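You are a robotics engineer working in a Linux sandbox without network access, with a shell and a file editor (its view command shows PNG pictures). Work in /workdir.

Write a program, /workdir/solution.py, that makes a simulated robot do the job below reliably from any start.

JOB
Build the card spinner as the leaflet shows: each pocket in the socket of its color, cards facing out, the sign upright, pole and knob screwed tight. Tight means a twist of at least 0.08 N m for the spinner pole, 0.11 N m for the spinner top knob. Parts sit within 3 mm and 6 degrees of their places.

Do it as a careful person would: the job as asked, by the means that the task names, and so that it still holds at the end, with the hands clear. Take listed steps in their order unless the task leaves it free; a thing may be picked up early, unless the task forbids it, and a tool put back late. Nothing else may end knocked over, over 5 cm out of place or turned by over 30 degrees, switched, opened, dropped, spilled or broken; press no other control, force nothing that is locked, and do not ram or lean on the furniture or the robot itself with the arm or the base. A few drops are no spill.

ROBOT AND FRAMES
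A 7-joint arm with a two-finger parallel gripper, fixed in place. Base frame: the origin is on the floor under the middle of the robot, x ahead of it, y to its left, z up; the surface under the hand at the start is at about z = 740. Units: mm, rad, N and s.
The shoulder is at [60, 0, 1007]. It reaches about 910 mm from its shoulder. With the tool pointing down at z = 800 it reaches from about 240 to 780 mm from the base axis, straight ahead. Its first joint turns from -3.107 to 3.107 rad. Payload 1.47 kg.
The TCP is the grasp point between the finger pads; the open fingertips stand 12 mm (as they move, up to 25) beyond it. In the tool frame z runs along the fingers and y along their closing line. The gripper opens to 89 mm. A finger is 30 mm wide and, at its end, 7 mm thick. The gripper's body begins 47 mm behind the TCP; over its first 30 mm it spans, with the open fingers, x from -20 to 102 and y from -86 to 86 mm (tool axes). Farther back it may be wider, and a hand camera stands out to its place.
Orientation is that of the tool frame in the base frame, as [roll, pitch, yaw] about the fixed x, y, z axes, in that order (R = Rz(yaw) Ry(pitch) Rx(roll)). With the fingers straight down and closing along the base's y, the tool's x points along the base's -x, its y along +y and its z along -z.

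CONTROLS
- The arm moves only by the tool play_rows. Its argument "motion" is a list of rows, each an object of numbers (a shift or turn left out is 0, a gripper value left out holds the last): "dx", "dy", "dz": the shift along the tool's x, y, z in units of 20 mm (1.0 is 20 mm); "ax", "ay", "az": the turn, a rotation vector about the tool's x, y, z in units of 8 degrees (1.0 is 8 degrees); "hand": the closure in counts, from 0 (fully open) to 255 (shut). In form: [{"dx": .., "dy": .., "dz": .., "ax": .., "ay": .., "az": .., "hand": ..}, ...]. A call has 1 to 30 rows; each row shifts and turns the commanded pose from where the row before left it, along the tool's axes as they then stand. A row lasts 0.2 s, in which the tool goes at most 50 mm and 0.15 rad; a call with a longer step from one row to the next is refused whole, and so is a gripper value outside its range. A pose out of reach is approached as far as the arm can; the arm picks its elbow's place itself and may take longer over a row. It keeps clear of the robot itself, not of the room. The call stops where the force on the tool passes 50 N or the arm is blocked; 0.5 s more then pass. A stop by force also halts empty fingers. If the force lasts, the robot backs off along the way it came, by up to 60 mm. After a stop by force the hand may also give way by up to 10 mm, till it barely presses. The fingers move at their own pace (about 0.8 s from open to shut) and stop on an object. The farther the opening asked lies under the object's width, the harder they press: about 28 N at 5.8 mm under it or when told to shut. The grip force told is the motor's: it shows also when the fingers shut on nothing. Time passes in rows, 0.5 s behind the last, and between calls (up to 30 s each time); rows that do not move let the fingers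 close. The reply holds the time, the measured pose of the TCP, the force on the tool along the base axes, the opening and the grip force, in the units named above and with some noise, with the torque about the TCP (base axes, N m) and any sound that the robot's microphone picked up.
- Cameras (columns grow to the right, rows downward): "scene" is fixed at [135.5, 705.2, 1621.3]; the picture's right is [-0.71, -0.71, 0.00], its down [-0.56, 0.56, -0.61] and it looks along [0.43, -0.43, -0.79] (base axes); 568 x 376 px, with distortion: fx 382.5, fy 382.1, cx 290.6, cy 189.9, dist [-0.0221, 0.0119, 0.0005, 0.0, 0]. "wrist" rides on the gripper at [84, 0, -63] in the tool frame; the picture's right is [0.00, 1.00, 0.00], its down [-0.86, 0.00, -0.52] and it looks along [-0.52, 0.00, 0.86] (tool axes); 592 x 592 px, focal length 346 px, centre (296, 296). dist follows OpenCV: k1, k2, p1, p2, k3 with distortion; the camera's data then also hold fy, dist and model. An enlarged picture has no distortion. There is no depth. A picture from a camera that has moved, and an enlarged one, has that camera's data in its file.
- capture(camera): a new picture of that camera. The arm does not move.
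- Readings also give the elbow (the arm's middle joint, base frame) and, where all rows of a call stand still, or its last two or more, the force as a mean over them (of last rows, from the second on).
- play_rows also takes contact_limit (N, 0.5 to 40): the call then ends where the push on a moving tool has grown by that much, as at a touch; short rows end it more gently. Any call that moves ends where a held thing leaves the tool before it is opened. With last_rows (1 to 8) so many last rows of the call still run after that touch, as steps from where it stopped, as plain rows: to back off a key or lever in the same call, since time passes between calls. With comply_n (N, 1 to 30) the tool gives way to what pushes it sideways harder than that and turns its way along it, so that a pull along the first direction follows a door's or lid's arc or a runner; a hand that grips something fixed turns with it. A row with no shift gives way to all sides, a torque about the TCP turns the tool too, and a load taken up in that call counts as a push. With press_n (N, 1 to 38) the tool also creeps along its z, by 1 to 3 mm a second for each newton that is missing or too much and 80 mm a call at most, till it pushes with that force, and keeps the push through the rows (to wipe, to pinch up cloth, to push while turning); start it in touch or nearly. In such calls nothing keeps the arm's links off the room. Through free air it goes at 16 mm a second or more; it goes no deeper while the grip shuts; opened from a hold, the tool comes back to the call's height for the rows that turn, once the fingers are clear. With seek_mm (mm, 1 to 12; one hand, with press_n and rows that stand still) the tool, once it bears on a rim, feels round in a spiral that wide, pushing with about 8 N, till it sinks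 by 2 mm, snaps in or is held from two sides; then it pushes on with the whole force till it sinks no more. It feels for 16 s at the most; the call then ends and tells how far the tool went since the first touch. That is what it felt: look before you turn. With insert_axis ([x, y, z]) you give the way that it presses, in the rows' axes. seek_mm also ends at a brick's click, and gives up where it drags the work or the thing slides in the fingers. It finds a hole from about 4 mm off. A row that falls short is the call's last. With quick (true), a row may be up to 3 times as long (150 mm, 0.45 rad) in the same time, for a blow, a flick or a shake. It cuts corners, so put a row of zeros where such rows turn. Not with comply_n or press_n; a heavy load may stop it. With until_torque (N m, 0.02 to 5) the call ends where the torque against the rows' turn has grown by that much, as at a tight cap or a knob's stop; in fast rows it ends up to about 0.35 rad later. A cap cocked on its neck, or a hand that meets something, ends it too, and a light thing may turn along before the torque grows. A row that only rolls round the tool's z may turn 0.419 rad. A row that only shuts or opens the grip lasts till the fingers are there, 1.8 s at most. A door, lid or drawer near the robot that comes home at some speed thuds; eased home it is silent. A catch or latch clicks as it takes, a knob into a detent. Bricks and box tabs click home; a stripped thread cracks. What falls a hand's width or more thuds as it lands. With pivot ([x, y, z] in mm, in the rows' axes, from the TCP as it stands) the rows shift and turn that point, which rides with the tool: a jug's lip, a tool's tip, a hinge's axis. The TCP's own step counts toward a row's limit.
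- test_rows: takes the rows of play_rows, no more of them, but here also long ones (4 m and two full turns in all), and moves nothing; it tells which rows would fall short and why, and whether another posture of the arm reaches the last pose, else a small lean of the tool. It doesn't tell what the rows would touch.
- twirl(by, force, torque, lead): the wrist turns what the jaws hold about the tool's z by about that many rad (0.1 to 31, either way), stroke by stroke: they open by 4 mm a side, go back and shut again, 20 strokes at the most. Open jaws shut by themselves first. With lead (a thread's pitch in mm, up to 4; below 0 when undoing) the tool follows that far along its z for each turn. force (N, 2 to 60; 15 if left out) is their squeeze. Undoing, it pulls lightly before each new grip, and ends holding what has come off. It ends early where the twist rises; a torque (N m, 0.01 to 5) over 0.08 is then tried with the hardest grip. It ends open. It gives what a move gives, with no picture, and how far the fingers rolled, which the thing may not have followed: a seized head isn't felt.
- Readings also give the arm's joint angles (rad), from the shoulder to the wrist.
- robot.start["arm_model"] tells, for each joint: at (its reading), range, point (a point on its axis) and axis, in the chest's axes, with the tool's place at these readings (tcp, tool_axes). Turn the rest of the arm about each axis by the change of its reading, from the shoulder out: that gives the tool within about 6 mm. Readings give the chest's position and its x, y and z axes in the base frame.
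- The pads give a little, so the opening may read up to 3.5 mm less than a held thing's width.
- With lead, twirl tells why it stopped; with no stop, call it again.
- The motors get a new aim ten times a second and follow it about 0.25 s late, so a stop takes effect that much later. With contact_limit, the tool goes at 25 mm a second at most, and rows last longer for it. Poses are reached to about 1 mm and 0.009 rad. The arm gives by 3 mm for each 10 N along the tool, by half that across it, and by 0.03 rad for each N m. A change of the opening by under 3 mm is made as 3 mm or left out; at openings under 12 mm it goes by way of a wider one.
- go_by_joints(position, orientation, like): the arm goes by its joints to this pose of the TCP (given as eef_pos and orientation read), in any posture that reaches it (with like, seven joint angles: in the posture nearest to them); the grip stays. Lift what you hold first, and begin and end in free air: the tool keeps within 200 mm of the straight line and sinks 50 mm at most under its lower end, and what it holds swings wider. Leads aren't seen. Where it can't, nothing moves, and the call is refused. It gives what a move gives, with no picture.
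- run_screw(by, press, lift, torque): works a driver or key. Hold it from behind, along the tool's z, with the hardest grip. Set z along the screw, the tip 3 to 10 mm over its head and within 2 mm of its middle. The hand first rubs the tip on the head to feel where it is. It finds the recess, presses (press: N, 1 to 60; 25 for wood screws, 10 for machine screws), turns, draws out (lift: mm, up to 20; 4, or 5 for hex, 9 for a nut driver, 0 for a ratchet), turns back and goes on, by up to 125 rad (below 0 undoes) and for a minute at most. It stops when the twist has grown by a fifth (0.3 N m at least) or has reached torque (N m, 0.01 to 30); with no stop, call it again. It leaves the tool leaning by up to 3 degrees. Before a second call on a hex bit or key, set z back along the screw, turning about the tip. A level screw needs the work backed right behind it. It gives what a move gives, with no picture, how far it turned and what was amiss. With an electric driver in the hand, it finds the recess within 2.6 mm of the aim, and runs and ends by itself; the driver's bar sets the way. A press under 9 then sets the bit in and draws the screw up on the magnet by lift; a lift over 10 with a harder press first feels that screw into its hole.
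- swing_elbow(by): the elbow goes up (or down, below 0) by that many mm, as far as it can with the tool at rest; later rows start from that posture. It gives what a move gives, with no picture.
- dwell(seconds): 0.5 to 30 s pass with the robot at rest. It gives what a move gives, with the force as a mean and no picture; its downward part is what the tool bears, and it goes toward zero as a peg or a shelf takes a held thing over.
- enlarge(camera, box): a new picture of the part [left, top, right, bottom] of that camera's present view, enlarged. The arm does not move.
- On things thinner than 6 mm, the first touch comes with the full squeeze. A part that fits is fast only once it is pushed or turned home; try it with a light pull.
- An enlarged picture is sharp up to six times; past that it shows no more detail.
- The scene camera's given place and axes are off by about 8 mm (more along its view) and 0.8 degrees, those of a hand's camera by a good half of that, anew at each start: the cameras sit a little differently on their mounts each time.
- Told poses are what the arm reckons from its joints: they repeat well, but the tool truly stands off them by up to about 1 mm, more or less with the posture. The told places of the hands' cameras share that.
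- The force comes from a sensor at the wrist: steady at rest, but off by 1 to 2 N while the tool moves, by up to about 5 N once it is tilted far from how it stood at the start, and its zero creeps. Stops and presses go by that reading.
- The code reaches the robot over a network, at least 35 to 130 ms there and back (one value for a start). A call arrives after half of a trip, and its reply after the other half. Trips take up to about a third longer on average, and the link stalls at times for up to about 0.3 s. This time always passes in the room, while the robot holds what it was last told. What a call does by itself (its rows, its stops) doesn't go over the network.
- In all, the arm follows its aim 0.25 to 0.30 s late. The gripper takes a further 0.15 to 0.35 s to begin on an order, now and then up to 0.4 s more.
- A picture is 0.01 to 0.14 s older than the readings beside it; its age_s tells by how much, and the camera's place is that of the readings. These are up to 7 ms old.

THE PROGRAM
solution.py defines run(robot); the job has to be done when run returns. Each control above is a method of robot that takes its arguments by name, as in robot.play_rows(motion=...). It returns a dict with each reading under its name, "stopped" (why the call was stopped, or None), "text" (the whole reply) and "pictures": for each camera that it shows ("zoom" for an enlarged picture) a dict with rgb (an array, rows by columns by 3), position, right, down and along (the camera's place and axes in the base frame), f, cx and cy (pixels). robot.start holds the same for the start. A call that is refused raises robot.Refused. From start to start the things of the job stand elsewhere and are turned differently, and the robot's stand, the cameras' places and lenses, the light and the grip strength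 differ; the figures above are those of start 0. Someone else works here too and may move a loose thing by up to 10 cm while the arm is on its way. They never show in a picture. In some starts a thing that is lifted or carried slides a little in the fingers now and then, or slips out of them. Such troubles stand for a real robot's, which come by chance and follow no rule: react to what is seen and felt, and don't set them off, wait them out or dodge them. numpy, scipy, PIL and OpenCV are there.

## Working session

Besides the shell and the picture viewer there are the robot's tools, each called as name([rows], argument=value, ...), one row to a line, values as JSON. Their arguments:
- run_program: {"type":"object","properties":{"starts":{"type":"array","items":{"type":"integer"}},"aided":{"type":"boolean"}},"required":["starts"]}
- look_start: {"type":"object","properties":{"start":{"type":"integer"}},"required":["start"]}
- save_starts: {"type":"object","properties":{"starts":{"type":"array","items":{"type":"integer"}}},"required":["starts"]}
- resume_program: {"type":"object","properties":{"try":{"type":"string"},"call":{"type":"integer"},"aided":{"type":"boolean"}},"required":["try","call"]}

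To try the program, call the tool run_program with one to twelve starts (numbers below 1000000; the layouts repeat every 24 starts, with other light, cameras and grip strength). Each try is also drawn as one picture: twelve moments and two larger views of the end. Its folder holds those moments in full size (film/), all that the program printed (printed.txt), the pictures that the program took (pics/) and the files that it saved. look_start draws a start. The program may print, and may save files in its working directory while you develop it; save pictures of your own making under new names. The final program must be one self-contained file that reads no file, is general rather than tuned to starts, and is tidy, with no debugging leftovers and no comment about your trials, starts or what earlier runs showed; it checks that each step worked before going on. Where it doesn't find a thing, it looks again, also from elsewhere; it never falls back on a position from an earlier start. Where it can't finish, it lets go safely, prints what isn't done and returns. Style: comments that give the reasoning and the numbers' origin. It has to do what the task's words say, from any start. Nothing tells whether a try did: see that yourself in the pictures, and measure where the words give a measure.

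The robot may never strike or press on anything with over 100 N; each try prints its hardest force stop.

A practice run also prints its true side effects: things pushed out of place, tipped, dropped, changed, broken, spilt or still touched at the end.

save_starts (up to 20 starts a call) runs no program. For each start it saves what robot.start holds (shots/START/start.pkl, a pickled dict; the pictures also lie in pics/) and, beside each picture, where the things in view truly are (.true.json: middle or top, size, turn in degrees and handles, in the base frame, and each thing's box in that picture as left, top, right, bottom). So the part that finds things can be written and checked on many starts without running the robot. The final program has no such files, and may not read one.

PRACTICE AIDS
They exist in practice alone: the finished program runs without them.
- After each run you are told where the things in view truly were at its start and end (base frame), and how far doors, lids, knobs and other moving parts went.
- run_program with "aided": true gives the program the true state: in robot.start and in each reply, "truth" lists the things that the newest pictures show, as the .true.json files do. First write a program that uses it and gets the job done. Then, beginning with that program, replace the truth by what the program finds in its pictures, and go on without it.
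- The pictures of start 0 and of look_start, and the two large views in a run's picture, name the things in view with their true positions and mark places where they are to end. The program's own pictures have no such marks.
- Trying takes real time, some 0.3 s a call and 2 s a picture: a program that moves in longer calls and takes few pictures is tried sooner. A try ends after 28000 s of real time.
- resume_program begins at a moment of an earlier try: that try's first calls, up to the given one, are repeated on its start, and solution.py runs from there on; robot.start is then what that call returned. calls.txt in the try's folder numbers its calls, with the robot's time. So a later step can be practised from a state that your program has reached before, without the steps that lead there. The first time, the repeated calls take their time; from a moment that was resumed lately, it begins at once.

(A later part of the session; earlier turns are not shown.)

```bash
cd /workdir && wc -l src/*.py dev/tail.py; head -70 runs/012_start48/out.txt | cut -c1-200; echo ======; head -32 runs/012_start50/out.txt | cut -c1-200; echo =====; sed -n 13,75p runs/012_start69/out.txt | cut -c1-200
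```

```text
   69 src/a_head.py
  162 src/b_arm.py
  270 src/c_solids.py
  167 src/d_view.py
  117 src/e_fit.py
  216 src/f_bench.py
  203 src/g_plan.py
  437 src/h_job.py
   81 dev/tail.py
 1722 total
  search foot 3 views ['1.24', '0.46', '0.35'] err [-2.4 -1.1  0. ] tilt 0/0 #37 t56
  search turntable 3 views ['1.25', '0.37', '0.32'] err [-1.8 -1.6  0.1] tilt 0/0 yaw 9.2/9 #37 t56
  search yellow pocket 3 views ['1.23', '0.66', '0.65'] err [-1.9 -0.6 -0.2] tilt 0/0 yaw -88.8/-89 #37 t56
  search green pocket 3 views ['1.32', '0.78'] err [-2.8  0.1 -0.3] tilt 0/0 yaw -89.0/-89 #37 t56
  search blue pocket 3 views ['1.26', '0.69', '0.69'] err [-1.3 -0.6 -0.2] tilt 0/0 yaw -88.2/-89 #37 t56
  search red pocket 3 views ['1.24', '0.69', '0.68'] err [-2.3 -0.6 -0.3] tilt 0/0 yaw -88.1/-89 #37 t56
  search peg holder 3 views ['1.30', '0.80', '0.56'] err [-2.5 -0.7 -0.6] tilt 0/0 yaw -88.5/-89 #37 t56
  search bearing ring 3 views ['1.22', '0.52', '0.52'] err [-1.9 -0.1  0. ] tilt 0/0 #37 t56
  search sign drum 3 views ['1.28'] err [-1.8 -0.5  0.1] tilt 0/0 #37 t56
  search sign plate 3 views ['1.25', '0.79', '0.49'] err [-1.8 -0.6  0.6] tilt 0/0 #37 t56
  search brass collar 3 views ['0.89', '0.85', '0.71'] err [130.1 163.    6.6] tilt 90/0 #37 t56
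  search top knob 3 views ['1.08', '0.60'] err [-1.8 -0.2  0.1] tilt 90/90 #37 t56
mat [574.91 286.14 748.59] true [573.0, 287.0, 744.0] mount [-2.07  2.91  5.67 -0.34 -0.49 -0.02]
== foot #37 t56 cpu 19
== bearing ring #37 t56 cpu 19
  refine bearing ring True 1.33 err [-2.7 -1.6 -4.8] tilt 12/0 #43 t82
  refine bearing ring True 1.26 err [-0.5 -0.2 -0.2] tilt 0/0 #48 t87
  lower left -0.0 xy [-0.28 -0.05] F [-0.1  0.   0.1]  #56 t96
  took bearing ring o 37.1 held [ 0.22  0.   26.39] lean -0 q [-0.07  0.23  0.37  2.41 -0.17  0.52 -0.65] #58 t99
  hold 1.20 (was 1.16) shift [-0.1   0.12 -0.01] turn 0.1 err [-0.9 -0.1  0.1] tilt 0/0 o 37.1 #63 t105
  spinner True 1.21 moved [0.3 0.7] err [-2.2 -0.3] yaw -0.9/9.0 #63 t105
  hold 1.26 (was 1.20) shift [-0.11  0.14 -0.03] turn 0.1 err [-0.2 -0.9 -0.5] tilt 0/0 o 37.1 #68 t109
  spinner True 1.19 moved [ 0.1 -0.1] err [-2.  -0.4] yaw -0.9/9.0 #68 t109
  lower left -0.3 xy [ 0.59 -0.13] F [0.1 0.1 0.8] touch #78 t121
  spinner True 1.23 moved [-0.1  0.1] err [-2.1 -0.3] yaw -0.7/9.0 #83 t126
  confirmed bearing ring err [-1.1 -0.3  0. ] tilt 0/0 #83 t126
== turntable #83 t126 cpu 24
  refine turntable True 1.22 err [-0.5 -1.3  0.3] tilt 0/0 yaw 8.9/9 #89 t134
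  refine turntable True 1.20 err [ 0.9 -1.7 -0.2] tilt 0/0 yaw 8.6/9 #94 t138
  lower left 0.5 xy [0.11 0.21] F [-0.4  0.6  0. ]  #104 t149
  took turntable o 25.5 held [-19.42   0.    31.02] lean 35 q [ 0.58  1.3   0.42  0.81 -0.29  0.51 -0.26] #106 t152
  hold 1.32 (was 1.22) shift [0.14 0.16 0.  ] turn 0.3 err [-1.1 -0.3  1.3] tilt 1/1 yaw 73.8/74 o 25.5 #112 t160
  spinner True 1.27 moved [-0.2  2.3] err [-2.3  2. ] yaw -0.5/74.0 #112 t160
  hold 1.31 (was 1.28) shift [-0.33 -0.37 -0.03] turn 0.2 err [-0.7 -0.   1. ] tilt 0/1 yaw 73.8/74 o 25.5 #117 t164
  lower left 10.2 xy [ 0.73 -1.67] F [ 1.5 -1.4 -2.3] touch #127 t175
  lower left 0.8 xy [-0.27  0.53] F [-1.2 -0.3  3.2]  #128 t177
  confirmed turntable err [-2.3  2.   0.5] tilt 0/0 yaw 72.8/58 #133 t181
== brass collar #133 t181 cpu 27
  search brass collar 2 views []  #143 t199
  search brass collar 3 views ['0.91', '0.89', '0.82'] err [ 75.2 -72.4  46.6] tilt 90/0 #159 t218
  search brass collar 2 views ['0.95', '0.70'] err [ 81.1 -77.2  46.6] tilt 90/0 #169 t233
  find brass collar True #169 t233
  refine brass collar True 0.85 err [ 81.2 -78.3  46.6] tilt 90/0 #174 t240
  refine brass collar True 0.86 err [ 84.5 -81.6  46.6] tilt 90/0 #179 t244
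  refine brass collar True 0.87 err [ 85.5 -82.5  46.6] tilt 90/0 #185 t251
  refine brass collar True 0.97 err [ 88.3 -82.7  46.6] tilt 90/0 #190 t256
  refine brass collar True 0.96 err [ 89.2 -83.4  46.6] tilt 90/0 #195 t262
  lower left 0.1 xy [ 0.51 -0.13] F [-0.2 -0.1  0.1]  #205 t273
brass collar: the fingers didn't close on it
== brass collar #212 t281 cpu 37
  search brass collar 2 views ['0.98', '0.72', '0.70'] err [ 61.2 -78.5  50.3] tilt 68/0 #222 t296
  refine brass collar True 0.80 err [ 60.  -80.3  50.3] tilt 62/0 #229 t310
  refine brass collar True 0.76 err [ 62.2 -81.7  46.6] tilt 90/0 #234 t315
  refine brass collar True 0.85 err [ 61.3 -82.6  46.4] tilt 78/0 #240 t327
  refine brass collar True 0.78 err [ 61.1 -83.7  46.6] tilt 90/0 #246 t338
  search brass collar 1 views ['0.88', '0.63', '0.44'] err [ 88.6 -89.5  39.8] tilt 0/0 #252 t350
  refine brass collar True 0.88 err [ 88.6 -89.6  39.8] tilt 0/0 #252 t350
  refine brass collar True 0.95 err [ 88.9 -88.3  39.7] tilt 0/0 #257 t360
  refine brass collar True 1.00 err [ 88.9 -88.6  39.5] tilt 8/0 #262 t368
  refine brass collar True 0.87 err [ 87.1 -88.9  39.8] tilt 0/0 #267 t375
  refine brass collar True 0.95 err [ 87.1 -89.   39.8] tilt 0/0 #272 t384
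  refine brass collar True 0.93 err [ 86.9 -88.6  39.7] tilt 0/0 #277 t391
brass collar: it doesn't stay in place
== brass collar #278 t392 cpu 61
  refine brass collar True 0.93 err [ 87.1 -89.3  39.8] tilt 0/0 #284 t400
  refine brass collar True 0.90 err [ 86.8 -88.9  39.7] tilt 0/0 #289 t408
  lower left -0.0 xy [-0.21  0.12] F [-0.3 -0.5  0.4]  #291 t414
brass collar: the fingers didn't close on it
== brass collar #295 t420 cpu 72
  refine brass collar True 0.89 err [ 87.8 -89.7  39.8] tilt 0/0 #301 t428
======
  search foot 3 views ['1.27', '0.41', '0.23'] err [-0.8 -0.5  0. ] tilt 0/0 #37 t52
  search turntable 3 views ['1.32', '0.34', '0.31'] err [-0.7 -0.8 -0. ] tilt 0/0 yaw 158.0/158 #37 t52
  search yellow pocket 3 views ['1.20', '0.84', '0.68'] err [-0.2 -0.5 -0.2] tilt 0/0 yaw -44.0/-44 #37 t52
  search green pocket 3 views ['1.30', '0.70'] err [-0.7 -0.6 -0.2] tilt 0/0 yaw -44.0/-44 #37 t52
  search blue pocket 3 views ['1.28', '0.65'] err [-0.1 -0.5 -0.2] tilt 0/0 yaw -43.7/-44 #37 t52
  search red pocket 3 views ['1.25', '0.69', '0.59'] err [-0.1 -0.8 -0.2] tilt 0/0 yaw -43.8/-44 #37 t52
  search peg holder 3 views ['1.29', '0.63', '0.50'] err [-0.2 -1.  -0.5] tilt 0/0 yaw 45.9/-44 #37 t52
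  search bearing ring 3 views ['1.37', '0.55', '0.49'] err [-1.1 -0.2 -0. ] tilt 0/0 #37 t52
  search sign drum 3 views ['1.33'] err [-0.4 -1.  -0.1] tilt 0/0 #37 t52
  search sign plate 3 views ['1.32', '0.71', '0.55'] err [-0.1 -0.8 -0. ] tilt 3/0 #37 t52
  search brass collar 3 views ['0.93'] err [172.8  97.2   6.6] tilt 90/0 #37 t52
  search top knob 3 views ['0.77', '0.72', '0.70'] err [101.1 507.1  -5.5] tilt 180/90 #37 t52
mat [382.81 406.63 749.03] true [359.0, 381.0, 744.0] mount [-0.55  1.04 -1.22  0.47  0.09  0.13]
== foot #37 t52 cpu 20
== bearing ring #37 t52 cpu 20
  search top knob 3 views ['0.99', '0.78', '0.68'] err [-0.1 -0.4 -0.1] tilt 85/90 #53 t89
  search top knob 2 views ['0.97'] err [-0.5 -0.2 -1.1] tilt 83/90 #63 t108
  find top knob True #63 t108
  refine bearing ring True 1.24 err [-2.1 -2.2 -4.7] tilt 10/0 #68 t118
bearing ring: no grasp is free
== bearing ring #69 t122 cpu 28
  search bearing ring 2 views ['1.35'] err [-1.1 -0.  -0.1] tilt 0/0 #79 t134
  refine bearing ring True 1.28 err [ 0.3 -2.3 -4.5] tilt 12/0 #85 t141
bearing ring: no grasp is free
== bearing ring #86 t146 cpu 33
  search bearing ring 2 views ['1.36'] err [-0.9  0.1 -0.1] tilt 0/0 #96 t160
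  refine bearing ring True 1.28 err [ 0.3 -2.7 -4.6] tilt 14/0 #102 t167
bearing ring: no grasp is free
== bearing ring #103 t171 cpu 38
  search bearing ring 2 views ['1.37'] err [-1.1  0.  -0.1] tilt 0/0 #113 t186
  refine bearing ring True 1.34 err [-2.1 -2.8 -5.6] tilt 15/0 #123 t199
bearing ring: no grasp is free
=====
mat [667.97 157.03 749.13] true [612.0, 158.0, 744.0] mount [ 1.08 -3.68 -7.89 -0.27 -0.25  0.18]
== foot #37 t56 cpu 17
  refine foot True 1.33 err [ 0.3 -0.7 -0. ] tilt 0/0 #43 t79
  refine foot True 1.34 err [ 0.  -0.7  0.1] tilt 0/0 #48 t84
  lower left -0.5 xy [-0.08  0.16] F [-0.1  0.3 -0.2]  #50 t90
  took foot o 12.2 held [-3.25  0.   51.41] lean 5 q [ 0.21  0.97  0.05  1.09 -0.05  1.    0.02] #52 t93
  refine foot True 1.35 err [-0.6 -0.8 -0. ] tilt 0/0 #59 t102
== bearing ring #59 t102 cpu 20
  refine bearing ring True 1.30 err [-3.3 -0.8 -9. ] tilt 0/0 #65 t112
  refine bearing ring True 1.38 err [-0.8 -0.9 -1.7] tilt 1/0 #70 t118
  lower left -0.5 xy [-0.1  -0.16] F [-0.1  0.4  0.1]  #79 t128
  took bearing ring o 38.8 held [ 8.21  0.   25.9 ] lean -1 q [ 0.38  0.26  0.14  2.35 -0.06  0.54  0.58] #81 t131
  hold 1.38 (was 0.80) shift [0.88 0.1  0.45] turn 0.1 err [-1.3 -0.7 -2. ] tilt 0/1 o 37.2 #86 t138
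  spinner True 1.36 moved [-0.1 -0.1] err [-0.6 -0.8] yaw -2.0/115.0 #86 t138
  hold 1.35 (was 1.34) shift [-0.02 -0.04 -0.04] turn 0.1 err [-1.9 -0.5 -1.4] tilt 0/1 o 37.2 #91 t143
  spinner True 1.36 moved [-0.1  0.2] err [-0.7 -0.7] yaw -2.6/115.0 #91 t143
  lower left 35.4 xy [-0.04  0.19] F [-0.7  0.1  0.7] touch #101 t154
  lower left 35.3 xy [-0.04  0.29] F [-0.4  0.3  0.2] touch #102 t156
      #103 play_rows [707.7, 155.2, 791.6] F [-0.8, 0.0, 1.9] o 37.2 ['the tool went since the first touch: [-0.9, 0.0, -37.3]', 'stopped in row 3: it sank and bears again, or is held from two sides; 
  lower left -1.9 xy [-0.74  0.29] F [-0.5  0.2  2.1]  #104 t161
  spinner True 1.36 moved [0.2 0.1] err [-0.5 -0.5] yaw -2.7/115.0 #109 t166
  confirmed bearing ring err [-0.5 -0.5  0. ] tilt 0/0 #109 t166
== turntable #109 t166 cpu 27
  refine turntable True 1.24 err [ 0.2 -0.7  0.2] tilt 0/0 yaw 114.6/115 #115 t175
  refine turntable True 1.29 err [ 0.4 -1.2 -0.5] tilt 0/0 yaw 114.4/115 #120 t181
  lower left 0.0 xy [-0.3  0.4] F [-0.6 -0.1 -0.8]  #130 t194
  took turntable o 23.9 held [-14.96  -0.    32.18] lean 15 q [ 0.5   1.07  0.08  1.01 -0.19  0.81  0.38] #135 t199
      #136 play_rows [710.6, 382.7, 862.6] F [-0.7, -0.1, -0.8] o 0.0 ['stopped in row 4: the held thing left the tool; the commanded pose is now the measured one']
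turntable: it slipped out of the fingers
== turntable #138 t203 cpu 33
  search turntable 3 views ['1.33', '0.31', '0.25'] err [ 0.1 -1.1  0.2] tilt 0/0 yaw 127.0/127 #154 t223
  search turntable 2 views ['1.32'] err [ 0.4 -1.1 -0.1] tilt 0/0 yaw 126.6/127 #164 t239
  find turntable True #164 t239
  search brass collar 1 views ['0.91', '0.83', '0.78'] err [256.4 -71.5   6.6] tilt 90/0 #169 t248
  refine turntable True 1.26 err [ 0.4 -1.2  0.1] tilt 0/0 yaw 126.8/127 #169 t248
  refine turntable True 1.33 err [ 0.3 -1.3 -0.6] tilt 0/0 yaw 127.0/127 #174 t254
  lower left -0.8 xy [0.42 0.35] F [-0.6 -0.1 -0.7]  #184 t266
  took turntable o 23.9 held [-15.29  -0.    32.19] lean 15 q [ 0.4   1.09  0.28  1.   -0.41  0.84  0.46] #187 t270
  hold 1.34 (was 1.18) shift [-0.01  0.61 -0.16] turn 0.1 err [ 0.8 -0.9 -0.8] tilt 0/0 yaw 147.9/148 o 23.9 #192 t277
  spinner True 1.42 moved [ 0.4 -0.6] err [-0.1 -1.1] yaw -2.6/148.0 #192 t277
  hold 1.34 (was 1.29) shift [-0.28  0.1   0.  ] turn -0.1 err [ 0.4 -1.2 -1.2] tilt 0/0 yaw 148.1/148 o 23.9 #197 t281
  lower left -0.9 xy [0.47 0.07] F [-1.   0.2  0.7]  #199 t286
  confirmed turntable err [-0.1 -1.1  0.5] tilt 0/0 yaw 148.2/149 #204 t291
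== brass collar #204 t291 cpu 42
  search brass collar 2 views []  #214 t308
  search brass collar 3 views ['0.82', '0.81', '0.80'] err [ 491.2 -414.3   -2.4] tilt 90/0 #230 t328
  search brass collar 2 views ['0.69'] err [ 482.2 -409.3    0.1] tilt 83/0 #240 t344
  search brass collar 2 views ['0.87', '0.85'] err [ 255.2 -345.6   46.6] tilt 90/0 #251 t362
  find brass collar True #251 t362
  search brass collar 1 views ['0.90'] err [ 241.4 -345.2   46.6] tilt 90/0 #256 t371
  refine brass collar True 0.90 err [ 241.4 -345.3   46.6] tilt 90/0 #256 t371
  refine brass collar True 0.88 err [ 240.  -347.3   46.6] tilt 90/0 #263 t386
  refine brass collar True 0.85 err [ 240.  -347.1   46.6] tilt 90/0 #268 t392
  refine brass collar True 0.90 err [ 238.1 -346.1   46.6] tilt 90/0 #273 t398
  refine brass collar True 0.83 err [ 238.6 -346.6   46.6] tilt 90/0 #278 t405
  refine brass collar True 0.92 err [ 239.7 -347.    46.6] tilt 90/0 #283 t410
  refine brass collar True 0.85 err [ 239.8 -346.9   46.6] tilt 90/0 #288 t417
  refine brass collar True 0.88 err [ 238.2 -346.2   46.6] tilt 90/0 #293 t424
  refine brass collar True 0.85 err [ 238.8 -346.6   46.6] tilt 90/0 #298 t430
  refine brass collar True 0.91 err [ 239.8 -347.    46.6] tilt 90/0 #303 t436
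brass collar: it doesn't stay in place
== brass collar #304 t437 cpu 64
  search brass collar 2 views ['0.80', '0.56'] err [ 253.8 -346.    46.6] tilt 90/0 #314 t449
```

```bash
cd /workdir && ls && wc -l src/*.py dev/*.py && cat src/a_head.py src/b_arm.py
```

```text
dev
mk.sh
mont.py
pics
pp.sh
runs
shots
solution.py
src
start0
tmp
    69 src/a_head.py
   162 src/b_arm.py
   270 src/c_solids.py
   167 src/d_view.py
   117 src/e_fit.py
   216 src/f_bench.py
   203 src/g_plan.py
   437 src/h_job.py
    42 dev/base0.py
    60 dev/exp1.py
    23 dev/exp2.py
    35 dev/exp3.py
    54 dev/exp4.py
    44 dev/exphead.py
    28 dev/g1.py
    63 dev/grid0.py
    14 dev/kin0.py
     5 dev/lay.py
    68 dev/lib.py
    18 dev/off.py
    35 dev/p1.py
    12 dev/p2.py
    15 dev/t1.py
    11 dev/t2.py
     5 dev/t3.py
    11 dev/t4.py
     5 dev/t5.py
     9 dev/t6.py
    39 dev/t7.py
    37 dev/t7b.py
    27 dev/t8.py
    59 dev/t9.py
    81 dev/tail.py
  2441 total
"""Builds the card spinner in the leaflet's order: foot, bearing ring, turntable, brass collar,
pole (screwed), four card pockets, sign plate, sign drum, top knob (screwed).

Units are mm, rad and N. A pose is a pair (position, rotation matrix) in the base frame.
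"""
import dataclasses
import functools
import itertools

import cv2
import numpy as np
from scipy import ndimage
from scipy.optimize import least_squares
from scipy.spatial import ConvexHull
from scipy.spatial.transform import Rotation

UP = np.array([0.0, 0.0, 1.0])


class Setback(Exception):
    """A step went wrong in a way that a new look and a new attempt may mend."""


# ---------------------------------------------------------------- geometry

def unit(v):
    return v / (np.linalg.norm(v, axis=-1, keepdims=True) + 1e-12)


def wrap(angle):
    return (angle + np.pi) % (2 * np.pi) - np.pi


def turn(vector):
    """The rotation matrix of a rotation vector."""
    return cv2.Rodrigues(np.asarray(vector, float))[0]


def turn_of(matrix):
    return Rotation.from_matrix(matrix).as_rotvec()


def about_z(angle):
    return turn([0, 0, angle])


def heading(v):
    return np.arctan2(v[1], v[0])


def angle_between(a, b):
    return np.arccos(np.clip(unit(a) @ unit(b), -1, 1))


def swing(a, b):
    """The least rotation that takes direction a to direction b."""
    axis = np.cross(a, b)
    if np.linalg.norm(axis) < 1e-9:
        axis = np.cross(a, [0.6, 0.8, 0.0])
    return turn(unit(axis) * angle_between(a, b))


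def hand_axes(yaw, lean=0.0):
    """Tool axes with a level closing line and the camera on the side of heading yaw.

    With lean 0 the fingers point straight down; a lean above 0 swings them toward yaw.
    """
    return about_z(yaw) @ np.diag([1.0, -1.0, -1.0]) @ turn([0, lean, 0])


# ---------------------------------------------------------------- the arm

# Link sizes, from robot.start["arm_model"]. A kink is the angle between a link's roll axis and the
# line from joint to joint. The TCP is 247 along and 76 across the tool from the wrist's centre.
SHOULDER_AHEAD, UPPER_ARM, FOREARM = 60.0, 297.7, 351.2
UPPER_ARM_KINK, FOREARM_KINK = 0.177, 0.2225
TOOL_ALONG, TOOL_ACROSS = 247.0, 76.0
LONGEST_STRETCH = UPPER_ARM + FOREARM - 5
LINK_RADIUS = 60.0
FULL_OPENING = 89.0


def finger_reach(opening):
    """How far the fingertips stand beyond the TCP: they swing on 55 mm links (felt on the mat)."""
    return 25.3 - 55 + np.sqrt(55 ** 2 - ((opening - 19) / 2) ** 2)


def counts(opening):
    return float(np.clip(255 * (1 - opening / FULL_OPENING), 0, 255))


class Arm:
    """Absolute moves on top of play_rows, with the elbow kept up and away from the side walls."""

    def __init__(self, robot):
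        self.robot = robot
        self.shoulder = np.array(robot.start["chest position"]) + [SHOULDER_AHEAD, 0, 0]
        self.read(robot.start)
        self.forget_aim()

    def read(self, reply):
        self.reply = reply
        self.p = np.array(reply["eef_pos"], float)
        self.R = Rotation.from_euler("xyz", reply["orientation"]).as_matrix()
        self.joints = np.array(reply["joint angles"])
        self.force = np.array(reply["contact_force"], float)
        self.opening = reply["opening"]
        return reply

    def forget_aim(self):
        """Rows add to the robot's commanded pose, which a stop sets to about the measured one."""
        self.aim_p, self.aim_R = self.p.copy(), self.R.copy()

    def posture(self, p, R):
        """With the elbow straight up: the seven joint angles, the wrist's centre and the elbow."""
        z = R[:, 2]
        base = p - TOOL_ALONG * z - self.shoulder
        across = unit(base * [1, 1, 0] - z * (base[:2] @ z[:2]))
        for _ in range(8):
            wrist = base - TOOL_ACROSS * across
            stretch = np.sqrt(wrist @ wrist)
            span = min(max(stretch, 100), UPPER_ARM + FOREARM - 0.01)
            out, rise = unit(wrist * [1, 1, 0]), np.arcsin(wrist[2] / stretch)
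            at_wrist = np.arccos((span ** 2 + FOREARM ** 2 - UPPER_ARM ** 2) / (2 * span * FOREARM))
            slope = rise - at_wrist - FOREARM_KINK
            forearm = out * np.cos(slope) + UP * np.sin(slope)
            across = unit(forearm - z * (forearm @ z))
        upper = rise + np.arcsin(min(np.sin(at_wrist) * FOREARM / UPPER_ARM, 1))
        side, bend = np.cross(UP, out), unit(np.cross(forearm, z))
        lift = np.pi / 2 - upper - UPPER_ARM_KINK
        joints = np.array([heading(out), lift, 0.0, np.pi / 2 - slope - lift,
                           np.arctan2(np.cross(side, bend) @ forearm, side @ bend), angle_between(forearm, z),
                           np.arctan2(np.cross(across, R[:, 0]) @ z, across @ R[:, 0])])
        return joints, self.shoulder + wrist, self.shoulder + UPPER_ARM * (out * np.cos(upper) + UP * np.sin(upper))

    def stretch(self, p, R):
        return np.linalg.norm(self.posture(p, R)[1] - self.shoulder)

    def strain(self, p, R):
        """A cost that grows toward full stretch, a straight wrist and the last joint's stops (3.05)."""
        q, wrist, _ = self.posture(p, R)
        stretch = np.linalg.norm(wrist - self.shoulder)
        if not (230 < stretch < LONGEST_STRETCH and 0.25 < q[5] < 2.6 and abs(q[4]) < 1.7):
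            return np.inf
        return ((max(stretch - 615, 0) / 25) ** 2 + 0.3 * q[4] ** 2 + 2 * max(0.5 - q[5], 0)
                + 0.08 * q[6] ** 2 + 3 * max(abs(q[6]) - 2.7, 0))

    def outward(self, p):
        return heading(p - self.shoulder)

    def within_reach(self, p, R):
        """The position, drawn in toward the shoulder as far as it has to be."""
        for _ in range(6):
            excess = self.stretch(p, R) - LONGEST_STRETCH
            if excess <= 0:
                break
            p = p - (excess + 1) * unit((p - self.shoulder) * [1, 1, 0])
        return p

    def line(self, p0, R0, p1, R1, step=40.0):
        """Poses from one to another, turning the way round that the last joint allows."""
        q0, q1 = self.posture(p0, R0)[0], self.posture(p1, R1)[0]
        q0[6] = self.joints[6] + wrap(q0[6] - self.joints[6])
        spin = 0.0
        if np.linalg.norm(turn_of(R1 @ R0.T)) > 0.5:
            rough = (q1[0] - q0[0]) - (q1[6] - q0[6]) - (q1[4] - q0[4]) * 0.5
            spin = rough + wrap(heading(R1[:, 1]) - heading(R0[:, 1]) - rough)
        rest = turn_of(about_z(-spin) @ R1 @ R0.T)
        # A row may go 50 mm and 0.15 rad; the eased steps are at most 1.3 times their mean.
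        steps = max(np.linalg.norm(p1 - p0) / step, np.hypot(spin, np.linalg.norm(rest)) / 0.11)
        t = np.linspace(0, 1, int(np.ceil(1.2 * steps + 1e-6)) + 1)[1:]
        t = t - 0.2 * np.sin(2 * np.pi * t) / (2 * np.pi)
        return [(p0 + k * (p1 - p0), about_z(k * spin) @ turn(k * rest) @ R0) for k in t]

    def play(self, poses, opening=None, **options):
        """Runs through the poses. Returns why it stopped, or None."""
        steps, (last_p, last_R) = [], (self.aim_p, self.aim_R)
        for p, R in poses:
            shift, twist = p - last_p, turn_of(R @ last_R.T)
            n = int(max(np.linalg.norm(shift) / 48, np.linalg.norm(twist) / 0.14)) + 1
            steps += [(last_p + shift * k / n, turn(twist * k / n) @ last_R) for k in range(1, n + 1)]
            last_p, last_R = p, R
        for first in range(0, len(steps), 30):
            rows = []
            for p, R in steps[first:first + 30]:
                shift = self.aim_R.T @ (p - self.aim_p) / 20
                twist = turn_of(self.aim_R.T @ R) / np.radians(8)
                rows.append(dict(zip(("dx", "dy", "dz", "ax", "ay", "az"), map(float, (*shift, *twist)))))
                if opening is not None:
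                    rows[-1]["hand"] = counts(opening)
                self.aim_p, self.aim_R = p, R
            reply = self.read(self.robot.play_rows(motion=rows, **options))
            if reply["stopped"] or "press_n" in options or "out of reach" in reply["text"]:
                self.forget_aim()
                return reply["stopped"] or ("out of reach" if "out of reach" in reply["text"] else None)
        return None

    def do(self, control, **arguments):
        """Calls a control that moves the arm by itself."""
        reply = self.read(getattr(self.robot, control)(**arguments))
        self.forget_aim()
        return reply

    def straighten(self, p, R):
        """Goes by the joints to the elbow-up posture, from which rows let the elbow wander."""
        self.do("go_by_joints", position=p.tolist(), like=np.clip(self.posture(p, R)[0], -3, 3).tolist(),
                orientation=Rotation.from_matrix(R).as_euler("xyz").tolist())

    def raise_elbow(self):
        sunk = self.posture(self.p, self.R)[2][2] - self.reply["elbow"][2]
        if sunk > 25:
            self.do("swing_elbow", by=float(sunk))

    def move(self, p, R=None, step=40.0, **options):
        R = self.aim_R if R is None else R
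        return self.play(self.line(self.aim_p, self.aim_R, np.array(p, float), R, step), **options)

    def rest(self, rows=1, **options):
        return self.play([(self.aim_p, self.aim_R)] * rows, **options)

    def set_fingers(self, opening):
        self.rest(opening=opening)

    def settle(self, p, R, within=0.25, tries=8):
        """Nudges the aim till the measured pose is on the spot: the joints have some 0.7 mm of play."""
        for _ in range(tries):
            miss, twist = p - self.p, turn_of(R @ self.R.T)
            if np.linalg.norm(miss[:2]) < within and abs(miss[2]) < 0.8 and np.linalg.norm(twist) < 0.006:
                break
            self.move(self.aim_p + miss, turn(0.7 * twist) @ self.aim_R)
```

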